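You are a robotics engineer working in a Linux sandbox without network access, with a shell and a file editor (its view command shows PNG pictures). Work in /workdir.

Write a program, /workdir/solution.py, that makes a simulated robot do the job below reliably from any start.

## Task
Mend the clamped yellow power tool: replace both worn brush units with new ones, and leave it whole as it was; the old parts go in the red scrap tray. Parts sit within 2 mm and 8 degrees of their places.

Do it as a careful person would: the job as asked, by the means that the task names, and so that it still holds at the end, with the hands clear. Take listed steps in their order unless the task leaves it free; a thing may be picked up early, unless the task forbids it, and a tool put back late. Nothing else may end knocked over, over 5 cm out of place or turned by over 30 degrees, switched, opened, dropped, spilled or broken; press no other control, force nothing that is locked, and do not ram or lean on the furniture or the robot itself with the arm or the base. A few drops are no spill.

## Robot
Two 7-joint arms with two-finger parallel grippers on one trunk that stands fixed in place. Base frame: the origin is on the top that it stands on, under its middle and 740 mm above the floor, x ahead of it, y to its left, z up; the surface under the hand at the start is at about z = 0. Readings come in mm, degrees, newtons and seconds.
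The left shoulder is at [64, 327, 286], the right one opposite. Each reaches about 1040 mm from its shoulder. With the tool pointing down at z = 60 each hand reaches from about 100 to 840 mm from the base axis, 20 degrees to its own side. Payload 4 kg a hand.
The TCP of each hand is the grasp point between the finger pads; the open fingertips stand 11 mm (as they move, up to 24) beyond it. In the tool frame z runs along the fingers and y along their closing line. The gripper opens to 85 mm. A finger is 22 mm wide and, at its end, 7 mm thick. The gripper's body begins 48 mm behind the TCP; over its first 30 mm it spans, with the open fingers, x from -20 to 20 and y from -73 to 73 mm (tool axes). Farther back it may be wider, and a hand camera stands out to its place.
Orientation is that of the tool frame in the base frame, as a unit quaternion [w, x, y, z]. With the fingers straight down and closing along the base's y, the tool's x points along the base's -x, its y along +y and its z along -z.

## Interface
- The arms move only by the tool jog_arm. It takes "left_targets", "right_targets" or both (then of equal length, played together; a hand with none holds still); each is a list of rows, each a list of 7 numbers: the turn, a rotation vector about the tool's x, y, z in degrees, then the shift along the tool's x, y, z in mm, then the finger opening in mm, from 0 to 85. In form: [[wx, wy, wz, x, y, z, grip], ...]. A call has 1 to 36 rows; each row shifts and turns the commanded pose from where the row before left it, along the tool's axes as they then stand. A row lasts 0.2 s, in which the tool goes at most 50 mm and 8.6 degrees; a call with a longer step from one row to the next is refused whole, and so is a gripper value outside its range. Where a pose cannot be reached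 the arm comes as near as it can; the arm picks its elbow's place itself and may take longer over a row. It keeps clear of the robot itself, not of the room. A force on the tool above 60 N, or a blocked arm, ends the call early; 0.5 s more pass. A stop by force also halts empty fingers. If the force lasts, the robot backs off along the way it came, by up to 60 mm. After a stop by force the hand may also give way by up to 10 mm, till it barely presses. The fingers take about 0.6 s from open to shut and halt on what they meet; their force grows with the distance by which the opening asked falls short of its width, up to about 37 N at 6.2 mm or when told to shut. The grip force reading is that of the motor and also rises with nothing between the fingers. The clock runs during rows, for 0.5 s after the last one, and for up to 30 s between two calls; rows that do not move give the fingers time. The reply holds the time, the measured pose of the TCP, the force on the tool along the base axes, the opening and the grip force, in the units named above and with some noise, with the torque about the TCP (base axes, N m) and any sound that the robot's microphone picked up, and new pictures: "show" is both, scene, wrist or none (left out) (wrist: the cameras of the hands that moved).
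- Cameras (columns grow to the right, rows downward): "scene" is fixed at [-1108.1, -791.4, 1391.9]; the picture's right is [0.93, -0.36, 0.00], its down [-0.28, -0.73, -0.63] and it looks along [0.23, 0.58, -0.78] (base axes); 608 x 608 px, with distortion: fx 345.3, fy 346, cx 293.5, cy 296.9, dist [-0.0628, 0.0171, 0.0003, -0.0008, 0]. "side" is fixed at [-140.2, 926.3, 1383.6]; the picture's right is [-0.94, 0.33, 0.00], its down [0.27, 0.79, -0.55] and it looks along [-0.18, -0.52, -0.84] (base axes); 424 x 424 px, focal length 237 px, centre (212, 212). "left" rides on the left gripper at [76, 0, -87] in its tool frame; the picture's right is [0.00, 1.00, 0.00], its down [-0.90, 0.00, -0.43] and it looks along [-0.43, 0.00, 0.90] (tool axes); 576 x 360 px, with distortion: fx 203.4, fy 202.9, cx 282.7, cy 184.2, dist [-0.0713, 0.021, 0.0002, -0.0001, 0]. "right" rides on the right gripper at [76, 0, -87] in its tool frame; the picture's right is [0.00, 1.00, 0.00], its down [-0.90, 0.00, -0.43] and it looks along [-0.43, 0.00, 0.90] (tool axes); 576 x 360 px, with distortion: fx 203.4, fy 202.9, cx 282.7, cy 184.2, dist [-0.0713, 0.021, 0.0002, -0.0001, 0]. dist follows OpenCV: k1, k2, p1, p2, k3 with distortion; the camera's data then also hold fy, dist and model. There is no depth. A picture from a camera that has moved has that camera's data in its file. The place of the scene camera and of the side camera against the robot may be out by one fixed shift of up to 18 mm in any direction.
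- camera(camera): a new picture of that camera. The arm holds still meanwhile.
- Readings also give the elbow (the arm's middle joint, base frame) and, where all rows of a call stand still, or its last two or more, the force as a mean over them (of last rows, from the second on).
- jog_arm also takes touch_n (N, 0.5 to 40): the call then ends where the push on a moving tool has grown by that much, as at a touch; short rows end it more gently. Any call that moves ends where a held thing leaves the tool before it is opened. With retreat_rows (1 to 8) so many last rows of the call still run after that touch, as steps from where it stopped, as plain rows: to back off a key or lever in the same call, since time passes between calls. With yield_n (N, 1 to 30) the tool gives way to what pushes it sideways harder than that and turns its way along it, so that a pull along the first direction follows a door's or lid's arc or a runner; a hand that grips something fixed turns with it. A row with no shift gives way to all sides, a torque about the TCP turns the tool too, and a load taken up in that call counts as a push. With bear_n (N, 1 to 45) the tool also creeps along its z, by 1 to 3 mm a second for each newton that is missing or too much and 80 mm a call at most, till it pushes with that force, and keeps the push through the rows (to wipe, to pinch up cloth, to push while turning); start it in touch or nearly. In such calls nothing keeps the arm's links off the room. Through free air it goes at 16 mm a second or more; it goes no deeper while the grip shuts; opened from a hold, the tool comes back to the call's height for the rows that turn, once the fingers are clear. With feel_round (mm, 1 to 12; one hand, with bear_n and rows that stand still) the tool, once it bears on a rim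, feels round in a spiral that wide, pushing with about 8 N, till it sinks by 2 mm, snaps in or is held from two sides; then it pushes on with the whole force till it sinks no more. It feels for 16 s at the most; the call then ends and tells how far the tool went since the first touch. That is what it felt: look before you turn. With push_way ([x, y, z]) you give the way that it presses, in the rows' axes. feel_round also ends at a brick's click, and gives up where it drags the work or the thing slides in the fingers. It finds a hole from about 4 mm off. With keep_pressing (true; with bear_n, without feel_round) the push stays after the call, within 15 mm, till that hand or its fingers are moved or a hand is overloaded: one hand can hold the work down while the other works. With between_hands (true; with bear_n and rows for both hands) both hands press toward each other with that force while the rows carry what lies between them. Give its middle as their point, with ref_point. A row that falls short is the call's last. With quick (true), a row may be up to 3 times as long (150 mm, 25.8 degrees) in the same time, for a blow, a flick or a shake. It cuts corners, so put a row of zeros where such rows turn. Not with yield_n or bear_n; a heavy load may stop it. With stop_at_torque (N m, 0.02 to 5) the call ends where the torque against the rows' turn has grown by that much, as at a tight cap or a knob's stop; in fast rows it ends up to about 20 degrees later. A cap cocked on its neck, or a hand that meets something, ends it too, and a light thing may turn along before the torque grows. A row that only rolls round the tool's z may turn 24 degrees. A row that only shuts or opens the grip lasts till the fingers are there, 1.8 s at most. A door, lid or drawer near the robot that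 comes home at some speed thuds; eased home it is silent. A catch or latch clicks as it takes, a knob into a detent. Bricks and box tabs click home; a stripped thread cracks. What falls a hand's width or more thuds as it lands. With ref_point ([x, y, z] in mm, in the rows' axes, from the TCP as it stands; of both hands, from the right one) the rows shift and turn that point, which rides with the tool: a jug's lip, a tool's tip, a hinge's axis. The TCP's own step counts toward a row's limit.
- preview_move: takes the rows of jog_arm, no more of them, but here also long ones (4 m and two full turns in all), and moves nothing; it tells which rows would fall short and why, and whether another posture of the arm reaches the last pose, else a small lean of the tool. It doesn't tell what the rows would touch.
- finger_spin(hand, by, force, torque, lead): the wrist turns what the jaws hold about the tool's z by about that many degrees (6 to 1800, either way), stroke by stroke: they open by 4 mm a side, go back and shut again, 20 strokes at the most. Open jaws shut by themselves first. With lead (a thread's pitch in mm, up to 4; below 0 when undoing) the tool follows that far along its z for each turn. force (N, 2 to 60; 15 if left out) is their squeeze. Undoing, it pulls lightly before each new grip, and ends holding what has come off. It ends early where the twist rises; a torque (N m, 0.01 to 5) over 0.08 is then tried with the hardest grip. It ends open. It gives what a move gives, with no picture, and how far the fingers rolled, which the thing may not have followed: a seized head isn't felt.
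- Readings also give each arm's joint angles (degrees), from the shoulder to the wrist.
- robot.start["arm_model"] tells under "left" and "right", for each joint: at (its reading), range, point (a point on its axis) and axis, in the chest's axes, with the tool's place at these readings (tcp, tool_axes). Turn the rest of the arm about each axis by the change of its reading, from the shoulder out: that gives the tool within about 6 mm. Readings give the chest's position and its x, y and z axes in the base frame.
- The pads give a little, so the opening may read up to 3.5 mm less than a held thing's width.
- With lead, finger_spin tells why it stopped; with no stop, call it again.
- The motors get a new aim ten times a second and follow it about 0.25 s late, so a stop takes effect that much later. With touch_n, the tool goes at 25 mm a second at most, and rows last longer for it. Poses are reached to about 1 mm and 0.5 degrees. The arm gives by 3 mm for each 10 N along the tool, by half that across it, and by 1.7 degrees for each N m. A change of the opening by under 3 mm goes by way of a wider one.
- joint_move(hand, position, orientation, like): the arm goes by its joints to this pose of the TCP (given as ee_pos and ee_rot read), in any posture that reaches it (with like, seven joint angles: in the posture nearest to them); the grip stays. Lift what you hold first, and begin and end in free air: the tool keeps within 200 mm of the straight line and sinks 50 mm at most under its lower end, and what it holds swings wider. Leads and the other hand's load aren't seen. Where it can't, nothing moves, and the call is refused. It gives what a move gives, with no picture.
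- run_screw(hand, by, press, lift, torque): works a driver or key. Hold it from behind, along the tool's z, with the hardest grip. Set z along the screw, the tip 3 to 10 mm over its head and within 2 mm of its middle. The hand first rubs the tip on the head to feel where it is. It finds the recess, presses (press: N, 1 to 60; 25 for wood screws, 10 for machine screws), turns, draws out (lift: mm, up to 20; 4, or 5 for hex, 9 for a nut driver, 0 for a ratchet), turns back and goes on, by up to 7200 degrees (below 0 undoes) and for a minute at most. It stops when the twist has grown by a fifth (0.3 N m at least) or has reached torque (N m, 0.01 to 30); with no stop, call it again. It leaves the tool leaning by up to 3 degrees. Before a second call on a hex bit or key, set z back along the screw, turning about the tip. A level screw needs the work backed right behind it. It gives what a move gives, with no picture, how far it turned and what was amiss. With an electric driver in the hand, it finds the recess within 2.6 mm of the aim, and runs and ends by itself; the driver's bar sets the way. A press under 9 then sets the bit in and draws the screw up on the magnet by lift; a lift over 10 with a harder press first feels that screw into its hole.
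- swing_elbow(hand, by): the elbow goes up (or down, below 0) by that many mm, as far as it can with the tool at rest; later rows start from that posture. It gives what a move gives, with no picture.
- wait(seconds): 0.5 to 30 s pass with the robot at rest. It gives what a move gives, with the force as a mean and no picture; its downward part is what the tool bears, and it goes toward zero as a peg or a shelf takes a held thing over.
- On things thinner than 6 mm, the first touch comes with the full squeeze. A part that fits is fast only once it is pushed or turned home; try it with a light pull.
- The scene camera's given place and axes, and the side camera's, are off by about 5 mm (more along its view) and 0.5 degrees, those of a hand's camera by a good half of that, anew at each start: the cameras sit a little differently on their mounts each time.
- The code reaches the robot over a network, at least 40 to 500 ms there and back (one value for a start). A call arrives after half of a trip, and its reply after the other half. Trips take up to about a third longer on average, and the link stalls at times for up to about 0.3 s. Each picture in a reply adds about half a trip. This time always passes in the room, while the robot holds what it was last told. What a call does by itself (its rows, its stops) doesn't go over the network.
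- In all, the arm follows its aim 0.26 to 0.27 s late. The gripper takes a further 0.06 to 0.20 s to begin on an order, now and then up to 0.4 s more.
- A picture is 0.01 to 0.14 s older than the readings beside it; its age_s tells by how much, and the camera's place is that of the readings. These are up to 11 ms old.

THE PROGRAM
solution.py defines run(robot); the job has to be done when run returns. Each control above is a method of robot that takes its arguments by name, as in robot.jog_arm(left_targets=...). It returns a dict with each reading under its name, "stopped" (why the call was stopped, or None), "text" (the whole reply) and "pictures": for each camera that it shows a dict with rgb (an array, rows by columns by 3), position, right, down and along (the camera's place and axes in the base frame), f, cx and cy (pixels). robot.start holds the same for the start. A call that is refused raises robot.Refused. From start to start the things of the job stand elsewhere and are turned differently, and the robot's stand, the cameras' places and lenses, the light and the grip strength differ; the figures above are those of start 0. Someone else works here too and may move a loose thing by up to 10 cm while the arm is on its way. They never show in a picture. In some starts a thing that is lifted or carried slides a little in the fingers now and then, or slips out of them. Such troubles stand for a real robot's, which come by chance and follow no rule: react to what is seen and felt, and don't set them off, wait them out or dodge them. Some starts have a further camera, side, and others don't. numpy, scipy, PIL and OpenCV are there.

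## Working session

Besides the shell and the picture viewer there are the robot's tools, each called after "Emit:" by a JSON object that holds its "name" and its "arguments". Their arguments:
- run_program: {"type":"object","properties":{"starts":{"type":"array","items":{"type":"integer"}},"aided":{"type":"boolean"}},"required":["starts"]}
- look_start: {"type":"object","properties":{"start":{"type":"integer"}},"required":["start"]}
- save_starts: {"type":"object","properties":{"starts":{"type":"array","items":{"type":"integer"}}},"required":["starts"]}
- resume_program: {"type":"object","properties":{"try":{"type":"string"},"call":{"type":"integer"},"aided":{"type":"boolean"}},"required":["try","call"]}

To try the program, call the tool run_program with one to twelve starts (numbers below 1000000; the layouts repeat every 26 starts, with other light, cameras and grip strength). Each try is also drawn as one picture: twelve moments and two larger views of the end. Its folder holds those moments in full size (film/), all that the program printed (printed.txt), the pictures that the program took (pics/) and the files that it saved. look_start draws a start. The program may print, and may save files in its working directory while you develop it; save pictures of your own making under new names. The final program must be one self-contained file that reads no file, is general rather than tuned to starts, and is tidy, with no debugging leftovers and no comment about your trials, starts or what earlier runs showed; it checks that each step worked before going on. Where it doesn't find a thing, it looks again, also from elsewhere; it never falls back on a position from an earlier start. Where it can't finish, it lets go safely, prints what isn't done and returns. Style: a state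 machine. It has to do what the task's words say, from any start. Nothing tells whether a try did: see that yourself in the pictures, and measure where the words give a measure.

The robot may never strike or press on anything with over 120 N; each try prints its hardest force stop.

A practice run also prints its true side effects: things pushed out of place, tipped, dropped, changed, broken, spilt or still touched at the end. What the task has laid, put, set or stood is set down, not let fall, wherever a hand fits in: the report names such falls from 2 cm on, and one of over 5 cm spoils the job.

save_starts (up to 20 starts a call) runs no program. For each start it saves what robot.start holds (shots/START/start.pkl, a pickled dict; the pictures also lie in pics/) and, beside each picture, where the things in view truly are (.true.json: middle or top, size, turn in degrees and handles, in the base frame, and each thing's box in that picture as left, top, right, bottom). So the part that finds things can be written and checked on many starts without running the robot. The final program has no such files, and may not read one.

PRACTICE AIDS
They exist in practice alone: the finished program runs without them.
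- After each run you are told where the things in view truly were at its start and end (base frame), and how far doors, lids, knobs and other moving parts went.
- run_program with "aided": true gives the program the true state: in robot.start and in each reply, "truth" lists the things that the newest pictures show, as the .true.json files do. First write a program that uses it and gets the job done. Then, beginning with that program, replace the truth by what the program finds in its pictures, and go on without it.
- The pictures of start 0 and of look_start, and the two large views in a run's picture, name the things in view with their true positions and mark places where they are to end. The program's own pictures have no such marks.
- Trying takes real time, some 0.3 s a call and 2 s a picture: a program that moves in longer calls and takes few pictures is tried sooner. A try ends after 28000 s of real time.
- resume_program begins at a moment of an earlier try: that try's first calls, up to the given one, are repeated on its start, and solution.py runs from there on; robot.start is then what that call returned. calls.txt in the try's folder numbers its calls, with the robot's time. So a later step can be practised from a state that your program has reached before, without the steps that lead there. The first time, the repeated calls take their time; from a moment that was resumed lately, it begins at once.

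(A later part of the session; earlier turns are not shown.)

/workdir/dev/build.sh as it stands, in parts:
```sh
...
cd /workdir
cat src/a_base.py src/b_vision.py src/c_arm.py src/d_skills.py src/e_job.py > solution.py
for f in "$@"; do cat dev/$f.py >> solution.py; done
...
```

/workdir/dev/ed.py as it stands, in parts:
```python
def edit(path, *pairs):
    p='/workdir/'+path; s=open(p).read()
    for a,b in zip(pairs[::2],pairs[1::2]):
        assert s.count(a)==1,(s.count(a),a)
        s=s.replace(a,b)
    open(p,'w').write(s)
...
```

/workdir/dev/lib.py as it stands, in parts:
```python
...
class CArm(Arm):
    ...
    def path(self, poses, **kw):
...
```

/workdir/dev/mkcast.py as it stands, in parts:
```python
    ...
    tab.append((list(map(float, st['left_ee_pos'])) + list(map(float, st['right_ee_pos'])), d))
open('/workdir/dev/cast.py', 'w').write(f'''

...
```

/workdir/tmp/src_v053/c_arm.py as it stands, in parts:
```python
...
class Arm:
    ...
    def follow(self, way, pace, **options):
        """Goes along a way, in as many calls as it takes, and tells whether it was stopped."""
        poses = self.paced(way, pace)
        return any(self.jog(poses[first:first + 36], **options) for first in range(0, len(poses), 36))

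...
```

```bash
cd /workdir; cat src/b_vision.py
```

```text
# ---------------------------------------------------------------- vision

class View:
    """A picture of the hand's camera, placed by the hand's pose and the camera's pose on the hand."""

    def __init__(self, picture, hand, mount):
        self.rgb, self.hand = picture['rgb'], hand
        self.K = vec((picture['f'], 0, picture['cx'] - 0.5),
                     (0, picture.get('fy', picture['f']), picture['cy'] - 0.5), (0, 0, 1))
        self.dist = vec(*picture.get('dist', np.zeros(5)))
        self.gain = np.clip(np.median(self.rgb[:len(self.rgb) // 2, :, 2]) / WOOD[2], 0.7, 2.5)
        self.remount(mount)

    def remount(self, mount):
        T = self.hand @ mount
        self.R, self.eye = T[:3, :3], T[:3, 3]

    def exposed(self, colours):
        return np.minimum(self.gain * np.asarray(colours), 255)

    def project(self, points):
        q = (np.asarray(points, float) - self.eye) @ self.R
        x, y = np.moveaxis(np.clip(q[..., :2] / np.maximum(q[..., 2:], 1e-3), -3, 3), -1, 0)
        k1, k2, p1, p2, k3 = self.dist
        r = x * x + y * y
        s = 1 + r * (k1 + r * (k2 + r * k3))
        x, y = x * s + 2 * p1 * x * y + p2 * (r + 2 * x * x), y * s + 2 * p2 * x * y + p1 * (r + 2 * y * y)
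        return np.stack([x, y], -1) * self.K.diagonal()[:2] + self.K[:2, 2]

    def bearings(self, pixels):
        flat = cv2.undistortPointsIter(np.asarray(pixels, float).reshape(-1, 1, 2), self.K, self.dist, None, None,
                                       (cv2.TERM_CRITERIA_COUNT, 20, 0)).reshape(-1, 2)
        return unit(np.c_[flat, np.ones(len(flat))])

    def on_level(self, pixel, z):
        ray = self.R @ self.bearings(pixel)[0]
        return self.eye + ray * (z - self.eye[2]) / min(ray[2], -1e-3)

    def sample(self, points):
        """The colours at a grid of points; black where they are out of sight."""
        uv = self.project(points).astype(np.float32)
        return cv2.remap(self.rgb, uv[..., 0], uv[..., 1], cv2.INTER_CUBIC)

    def colour(self, T, xs, ys):
        """The median colour of a patch of the plane z = 0 of the pose T."""
        return np.median(self.sample(apply(T, grid(np.linspace(*xs, 7), np.linspace(*ys, 7), 0))), (0, 1))


def matched(views):
    """For each two views that overlap: both of them, and the bearings in each of the features that they share."""
    sift = cv2.SIFT_create(contrastThreshold=0.015, enable_precise_upscale=True)
    found = []
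    for view in views:
        keys, descriptors = sift.detectAndCompute(cv2.cvtColor(view.rgb, cv2.COLOR_RGB2GRAY), None)
        if len(keys) > 1:
            found.append((view, view.bearings([key.pt for key in keys]), descriptors))
    pairs = []
    for (a, rays_a, of_a), (b, rays_b, of_b) in itertools.combinations(found, 2):
        good = [m for m, rival in cv2.BFMatcher().knnMatch(of_a, of_b, k=2) if m.distance < 0.7 * rival.distance]
        rays_a, rays_b = rays_a[[m.queryIdx for m in good]], rays_b[[m.trainIdx for m in good]]
        off_hand = norm(rays_a - rays_b, axis=1) > 0.02
        if off_hand.sum() >= 5 and norm(a.eye - b.eye) > 25:
            pairs.append((a, b, rays_a[off_hand], rays_b[off_hand]))
    return pairs


def calibrate(views, mount):
    """The camera's pose on the hand that makes the views agree, and how many matched features bear it out."""
    pairs = matched(views)
    if not pairs:
        return mount, 0

    def misses(x):
        """By how many pixels each pair of matched rays fails to meet."""
        for view in views:
            view.remount(mount @ pose(x[:3], turn(*x[3:])))
        out = []
        for a, b, rays_a, rays_b in pairs:
            rays_a, rays_b = rays_a @ a.R.T, rays_b @ b.R.T
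            across_a, across_b = np.cross(b.eye - a.eye, rays_a), np.cross(b.eye - a.eye, rays_b)
            out.append(a.K[0, 0] * (across_a * rays_b).sum(1) / np.sqrt((across_a ** 2 + across_b ** 2).sum(1)))
        return np.concatenate(out)

    x = np.zeros(6)
    for scale in (3., 0.7, 0.2):
        x = least_squares(misses, x, loss='cauchy', f_scale=scale).x
    return mount @ pose(x[:3], turn(*x[3:])), int((np.abs(misses(x)) < 0.5).sum())


def tones(rgb):
    """Brightness, yellowness and redness on a log scale, so that the light only adds a constant."""
    return (np.log(rgb + 12.) @ vec((0.2, 0.5, 1), (0.2, 0.5, -1), (0.2, -1, 0))).astype(np.float32)


def distinct(hits, kind):
    """Of (likeness, pose) pairs that lie on one another, the best one; the best of all comes first."""
    kept = []
    for likeness, T in sorted(hits, key=lambda hit: -hit[0]):
        if all(norm(kind.spot(T) - kind.spot(other)) > 0.6 * norm(np.ptp(kind.corners, axis=0)) for _, other in kept):
            kept.append((likeness, T))
    return kept


def match(view, kind, spot, reach, least, yaw_step=15, stances=None):
    """The resting poses within reach of a spot whose drawing is at least so much like the picture."""
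    play = np.abs(view.project(spot + reach * vec((1, 0, 0), (0, 1, 0))) - view.project(spot)).max(0)
    span = np.ptp(view.project(spot + kind.corners), axis=0).max()
    step = int(np.clip(span / 20, 1, 8))
    border = max(2.5, 11 * view.K[0, 0] / norm(spot - view.eye) / step)
    height, width = np.array(view.rgb.shape[:2]) // step
    scene = tones(cv2.resize(view.rgb[:height * step, :width * step], (width, height), interpolation=cv2.INTER_AREA))
    ground = view.exposed(WOOD)
    hits = []
    for stance, yaw in itertools.product(stances or STANCES[kind], range(0, 360, yaw_step)):
        T = kind.resting(turn(0, 0, yaw) @ stance, spot)
        corners = view.project(apply(T, kind.corners)) / step
        low, high = np.floor(corners.min(0) - border).astype(int), np.ceil(corners.max(0) + border).astype(int)
        start = np.maximum(low - play / step, 0).astype(int)
        stop = np.minimum(high + play / step, (width, height)).astype(int)
        if (stop - start < high - low).any():
            continue
        pixels = np.mgrid[low[1]:high[1], low[0]:high[0]][::-1].reshape(2, -1).T * step + (step - 1) / 2
        fill, owner, level = kind.paint(view, T, pixels, 0.4 + 0.5 * step)
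        colours = view.exposed(np.where(level[:, None], kind.lit[:, owner], kind.colours[owner]))
        drawings = tones(fill @ (colours - ground) + ground).reshape(-1, *(high - low)[::-1], 3)
        window = scene[start[1]:stop[1], start[0]:stop[0]]
        likeness = np.max([cv2.matchTemplate(window, drawing, cv2.TM_CCOEFF_NORMED) for drawing in drawings], 0)
        middle = apply(T, kind.middle)
        while likeness.max() >= least:
            _, best, _, at = cv2.minMaxLoc(likeness)
            seen = view.on_level(view.project(middle) + (start + at - low) * step, middle[2])
            hits.append((best, pose(seen - middle) @ T))
            cv2.circle(likeness, at, int(0.6 * span / step) + 1, -1, -1)
    return distinct(hits, kind)


def scan(view, kind, level, least):
    """Like match, for a thing that stands upright anywhere on a level that the view shows beyond the fingers."""
    height, width = view.rgb.shape[:2]
    hits = []
    for pixel in itertools.product(np.linspace(0.07, 0.93, 9) * width, np.linspace(0.09, 0.55, 4) * height):
        spot = view.on_level(pixel, level)
        far = norm(spot - view.eye)
        if far < 1.7 * (view.eye[2] - level):
            hits += match(view, kind, spot, 0.19 * far, least, yaw_step=30, stances=UPRIGHT)
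    return distinct(hits, kind)


def changes(before, now, kind):
    """The spots of about a kind's size in which two views from one place show the bench differently."""
    cell = 2
    spots = grid(np.arange(-100, 520, cell), np.arange(-620, 480, cell), 6)
    old, new = before.sample(spots), now.sample(spots)
    in_sight = cv2.erode(np.uint8(old.any(-1) & new.any(-1)), np.ones((13, 13), np.uint8))
    unlike = norm(cv2.GaussianBlur(tones(new) - tones(old), None, 1.2), axis=-1) > 0.18
    _, _, stats, middles = cv2.connectedComponentsWithStats(
        cv2.morphologyEx(in_sight * unlike, cv2.MORPH_OPEN, np.ones((3, 3), np.uint8)))
    sizes = stats[:, cv2.CC_STAT_AREA] * cell ** 2 / np.prod(np.sort(np.ptp(kind.corners, axis=0))[1:])
    return [vec(*spots[0, 0, :2] + cell * middle[::-1], 0) for middle in middles[(0.2 < sizes) & (sizes < 4)]]


class Patch:
    """The pixels of a view on a thing and a margin round it, taken as flat faces before a smooth ground."""

    def __init__(self, view, shape, T, margin, mix):
        self.view, self.shape = view, shape
        self.layers = shape.faces(apply(inv(T), view.eye))
        corners = view.project(apply(T, shape.corners))
        size = view.rgb.shape[1::-1]
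        low = np.clip(corners.min(0) - margin - 2, 0, size).astype(int)
        high = np.clip(corners.max(0) + margin + 3, 0, size).astype(int)
        pixels = np.mgrid[low[0]:high[0], low[1]:high[1]].reshape(2, -1).T
        filled = shape.paint(view, T, pixels, abs(margin), self.layers)[0].sum(1)
        self.pixels = pixels[filled > (0.16 if margin > 0 else 0.84)]
        self.values = view.rgb[self.pixels[:, 1], self.pixels[:, 0]] @ mix
        self.ramp = np.c_[np.ones(len(self.pixels)), (self.pixels - corners.mean(0)) / 20]

    def misfit(self, T, blur):
        """What the best colours leave unexplained; faces of one box are kept alike."""
        fill, owner, _ = self.shape.paint(self.view, T, self.pixels, blur, self.layers)
        A = np.c_[fill @ np.eye(len(self.shape.boxes))[owner], (1 - fill.sum(1))[:, None] * self.ramp, fill]
        ridge = np.r_[np.full(A.shape[1] - len(owner), 1e-3), np.full(len(owner), 2.)]
        return (A @ np.linalg.solve(A.T @ A + np.diag(ridge), A.T @ self.values) - self.values).ravel()

    def contrast(self):
        return (self.values - self.ramp @ np.linalg.lstsq(self.ramp, self.values, rcond=None)[0]).ravel()


def fit(views, shape, T, play, margin=3., mix=np.eye(3) - 0.6 * np.outer(WOOD, WOOD) / np.dot(WOOD, WOOD)):
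    """Refines a pose and tells what share of the pictures' contrast it explains.

    play is the error to expect along and about each of the thing's axes, 0 where there is none. mix turns rgb
    into the channels to compare; by default it plays down the shadows on the bench.
    """
    free = np.flatnonzero(play)

    def placed(x):
        change = np.zeros(6)
        change[free] = x[:-1]
        return T @ pose(change[:3], turn(*change[3:]))

    def misfit(x):
        return np.concatenate([patch.misfit(placed(x), x[-1]) for patch in patches] + [12 * x[:-1] / vec(*play)[free]])

    x = np.r_[np.zeros(len(free)), 1.]
    bounds = np.r_[np.full(len(free), -25), 0.45], np.r_[np.full(len(free), 25), 2.]
    for _ in range(3):
        patches = [Patch(view, shape, placed(x), margin, mix) for view in views]
        patches = [patch for patch in patches if len(patch.pixels) > 30]
        if not patches:
            return T, 0.
        x = least_squares(misfit, x, bounds=bounds, loss='soft_l1', f_scale=8., ftol=1e-4, max_nfev=20).x
    return placed(x), 1 - (misfit(x) ** 2).sum() / (1 + sum((patch.contrast() ** 2).sum() for patch in patches))


def refine(views, kind, T, play):
    """Like fit. The cover's label gives its place and which way it points; upside down its ends aren't told apart."""
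    def arrow(T):
        return sum(view.colour(T, (18, 21), (-3, 3))[1] - view.colour(T, (24, 27), (side * 6, side * 8))[1]
                   for view in views for side in (1, -1))

    if kind is not COVER:
        return fit(views, kind, T, play)
    if tilt(T) > 90:
        T, explained = max((fit(views, TROUGH, way, (3, 3, 0, 0, 0, 8), margin=9., mix=vec((0.4,), (0,), (-1,)))
                            for way in (T, T @ pose(R=turn(0, 0, 180)))), key=lambda result: result[1])
        return max(T, T @ pose(R=turn(0, 0, 180)), key=lambda T: T[0, 0] + T[1, 0]), explained
    T, explained = fit(views, LABEL, T, play, margin=5., mix=vec((1,), (0,), (-1,)))
    return max(T, T @ pose(2 * LABEL.middle * (1, 0, 0), turn(0, 0, 180)), key=arrow), explained


class Bench:
    """What views from high above tell of the bench ahead of the robot's feet."""

    CELL = 3
    SPOTS = grid(np.arange(150, 660, CELL), np.arange(-660, 660, CELL), 0)

    def __init__(self, views, home):
        bare = known = False
        for view in views:
            shades = tones(view.sample(self.SPOTS))
            unlike = np.abs(shades - np.median(shades[:70, 100:-100], (0, 1)))
            bare |= (unlike < (0.3, 0.17, 0.24)).all(-1)
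            known |= (unlike < (0.55, 0.12, 0.2)).all(-1)
            for share in np.linspace(0, 0.27, 8):
                known |= GRINDER.distance(apply(inv(home), self.SPOTS + share * (view.eye - self.SPOTS))) < 8
        areas = cv2.connectedComponents(np.uint8(self.depth(known) > 12))[1]
        open_bench = self.depth((areas == 0) | ~np.isin(areas, areas[0])) < 14
        open_bench[0] = True
        large = self.depth(self.depth(~open_bench) < 45) < 55
        behind_front = cv2.dilate(np.float32(self.CELL * large * np.cumsum(large, 0)), np.ones((1, 17)))
        self.height = np.minimum(4 * behind_front, 290)             # large things may be as tall as a leaflet stand
        self.room = self.depth(np.pad(bare, 1))[1:-1, 1:-1]         # the width of bare wood round each spot

    def depth(self, mask):
        return self.CELL * cv2.distanceTransform(mask.astype(np.uint8), cv2.DIST_L2, 5)

    def clearance(self, points):
        """How far points keep above the large things."""
        cells = ((points - self.SPOTS[0, 0])[..., :2] // self.CELL).astype(int)
        height = self.height[tuple(np.clip(cells, 0, np.subtract(self.height.shape, 1)).T)] * (cells[..., 0] >= 0)
        return np.where(height > 0, points[..., 2] - height, np.inf).min()


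def content(view, home, pocket):
    """What a pocket shows: a brass cap as bright as the housing, one as grey as the switch, or a yellow floor."""
    cap, housing = view.colour(home @ pocket, (-0.5, 4.2), (-5, 5)), view.colour(home, (50, 62), (-10, 10))
    if cap[1] > 0.85 * housing[1]:
        return 'new'
    red, _, blue = cap / view.colour(raised(home, -18), (-33, -23), (-6, 6))
    return 'worn' if red < 1.68 * blue else 'empty'


def soot(view, tray):
    """The square millimetres of the scrap tray that look darker and less red than the rest of it."""
    cells = apply(tray, grid(np.arange(-50, 51), np.arange(-38, 39), -10))
    red, green, _ = np.moveaxis(view.sample(cells) + 1., -1, 0)
    return cells[(red < 0.6 * np.median(red)) & (red / green < 0.6 * np.median(red / green))]
```

```bash
cd /workdir; python3 - <<'E'
import sys; sys.path.insert(0,'/workdir/dev')
from ed import *
edit('src/c_arm.py', "for first in range(0, len(poses), 36))", "for first in range(0, max(len(poses) - 1, 1), 35))")
E
grep -n "def follow" -A4 src/c_arm.py; awk 'length>120' src/*.py; ls runs | tail -30; cat dev/trace.py | head -80
```

```text
89:    def follow(self, way, pace, **options):
90-        """Goes along a way, in as many calls as it takes, and tells whether it was stopped."""
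91-        poses = self.paced(way, pace)
92-        return any(self.jog(poses[first:first + 36], **options) for first in range(0, max(len(poses) - 1, 1), 35))
93-
052_start4
052_start5
052_start6
052_start7
052_start8
052_start9
053_start0
053_start12
053_start13
053_start14
053_start15
053_start16
053_start17
053_start18
053_start19
053_start6
053_start8
053_start9
054_start500060
054_start6
054_start600001
054_start600002
054_start600003
054_start600004
054_start600005
054_start600006
054_start600007
054_start600008
054_start600009
054_start600010


# ================================================================ development trace (not part of the program)
import pickle as _pickle, time as _time, traceback as _tb
np.set_printoptions(suppress=True, linewidth=250, precision=2)
_F = open('log.txt', 'w'); _LOG = []; _S = dict(state='', truth=[], t=0, n=0)
def _p(*a): print(*a, file=_F, flush=True)
def _d(T): return f'{T[:3,3].round(1)} yaw {np.degrees(np.arctan2(T[1,0],T[0,0])):.1f} z{T[:3,2].round(2)}'
class _Proxy:
    def __init__(s, robot): s.r = robot; s.start = robot.start; s.Refused = robot.Refused; s.job = None; s.no = 0
    def preview_move(s, **k):
        rep = s.r.preview_move(**k); _S['n'] += 1
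        if 'every row is in reach' not in rep['text']: s.no += 1; s.why = rep['text'][:160].replace('\n', ' ')
        return rep
    def jog_arm(s, **k):
        if s.no: _p('      previews refused', s.no, s.why); s.no = 0
        k = _meddle(s, k)
        rep = s.r.jog_arm(**k); _S['n'] += 1; _S['t'] = rep['time']
        T = pose(rep['right_ee_pos'], Rotation.from_quat(np.roll(rep['right_ee_rot'], -1)).as_matrix())
        heard = ' '.join(l for l in rep['text'].split('\n') if l.startswith('heard'))
        _p(f"   #{_S['n']} t{rep['time']:.0f} n{len(k['right_targets'])}", {a: b for a, b in k.items() if a != 'right_targets'} or '', _d(T), 'f', rep['right_force'], 'open', rep['right_opening'], rep['right_grasp_force'], (rep['stopped'] or '')[:40], heard)
        return rep
    def camera(s, **k):
        rep = s.r.camera(**k); _S['n'] += 1; a = s.job.arm
        _LOG.append(dict(tag=_S['state'], pic=rep['pictures']['right'], p=a.pose[:3, 3], R=a.pose[:3, :3], mount=a.mount, held=a.held, truth=rep.get('truth', [])))
        _p('   look', len(_LOG) - 1, *[f"| {t['name'][:4]} {t.get('centre')} y{t.get('yaw')} t{t.get('tilt')}" for t in rep.get('truth', []) if 'brush' in t['name'] or 'cover' in t['name'] or 'red scrap' in t['name']])
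        return rep
def _meddle(proxy, k): return k
def _spy(name, show):
    f = globals()[name]
    def g(*a, **k):
        r = f(*a, **k); line = show(r, *a)
        if line: _p('      ' + name, line)
        return r
    globals()[name] = g
_spy('fit', lambda r, views, shape, T, *a: f'{len(views)}v {_d(r[0])} q {r[1]:.2f} moved {(inv(T) @ r[0])[:3,3].round(1)}')
_spy('calibrate', lambda r, *a: f'{r[1]}')
_spy('content', lambda r, *a: r)
_spy('soot', lambda r, *a: f'{len(r)}')
_spy('match', lambda r, view, kind, spot, reach, *a: reach in (12, 14, 20, 60) and f'{kind.name} ' + ' | '.join(f'{l:.2f} {_d(T)}' for l, T in r[:4]) or '')
_spy('scan', lambda r, view, kind, *a: f'{kind.name} ' + ' | '.join(f'{l:.2f} {T[:2,3].round()}' for l, T in r[:6]))
_spy('changes', lambda r, a, b, kind: f'{kind.name} ' + ' '.join(str(s[:2].round()) for s in r))
def run(robot):
    proxy = _Proxy(robot); job = proxy.job = Job(proxy); t0 = _time.time()
    nxt, prs = job.next_state, job.press
    def next_state():
        st = nxt(); _S['state'] = st.__name__ if st else 'end'
        _p(f"== {_S['state']} cover={job.cover} {job.pockets} scrapped={job.scrapped} real {_time.time() - t0:.0f}", ' '.join(k.name[:4] + str(np.round(v)[:, :2].astype(int).tolist()).replace(' ', '') for k, v in job.places.items() if v))
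        return st
    def press(*a):
        r = prs(*a); _p(f'      proud {r:.2f}'); return r
    sug = job.suggested
    def suggested(*a):
        r = sug(*a); _p('      suggested', a[1].name, *[s[:2].round() for s in r]); return r
    job.next_state, job.press, job.suggested = next_state, press, suggested
    _setup(job)
    try: job.run()
    except Exception: _p(_tb.format_exc()); print(_tb.format_exc()[-600:])
    finally: _pickle.dump(_LOG, open('log.pkl', 'wb'))
def _setup(job): pass
```

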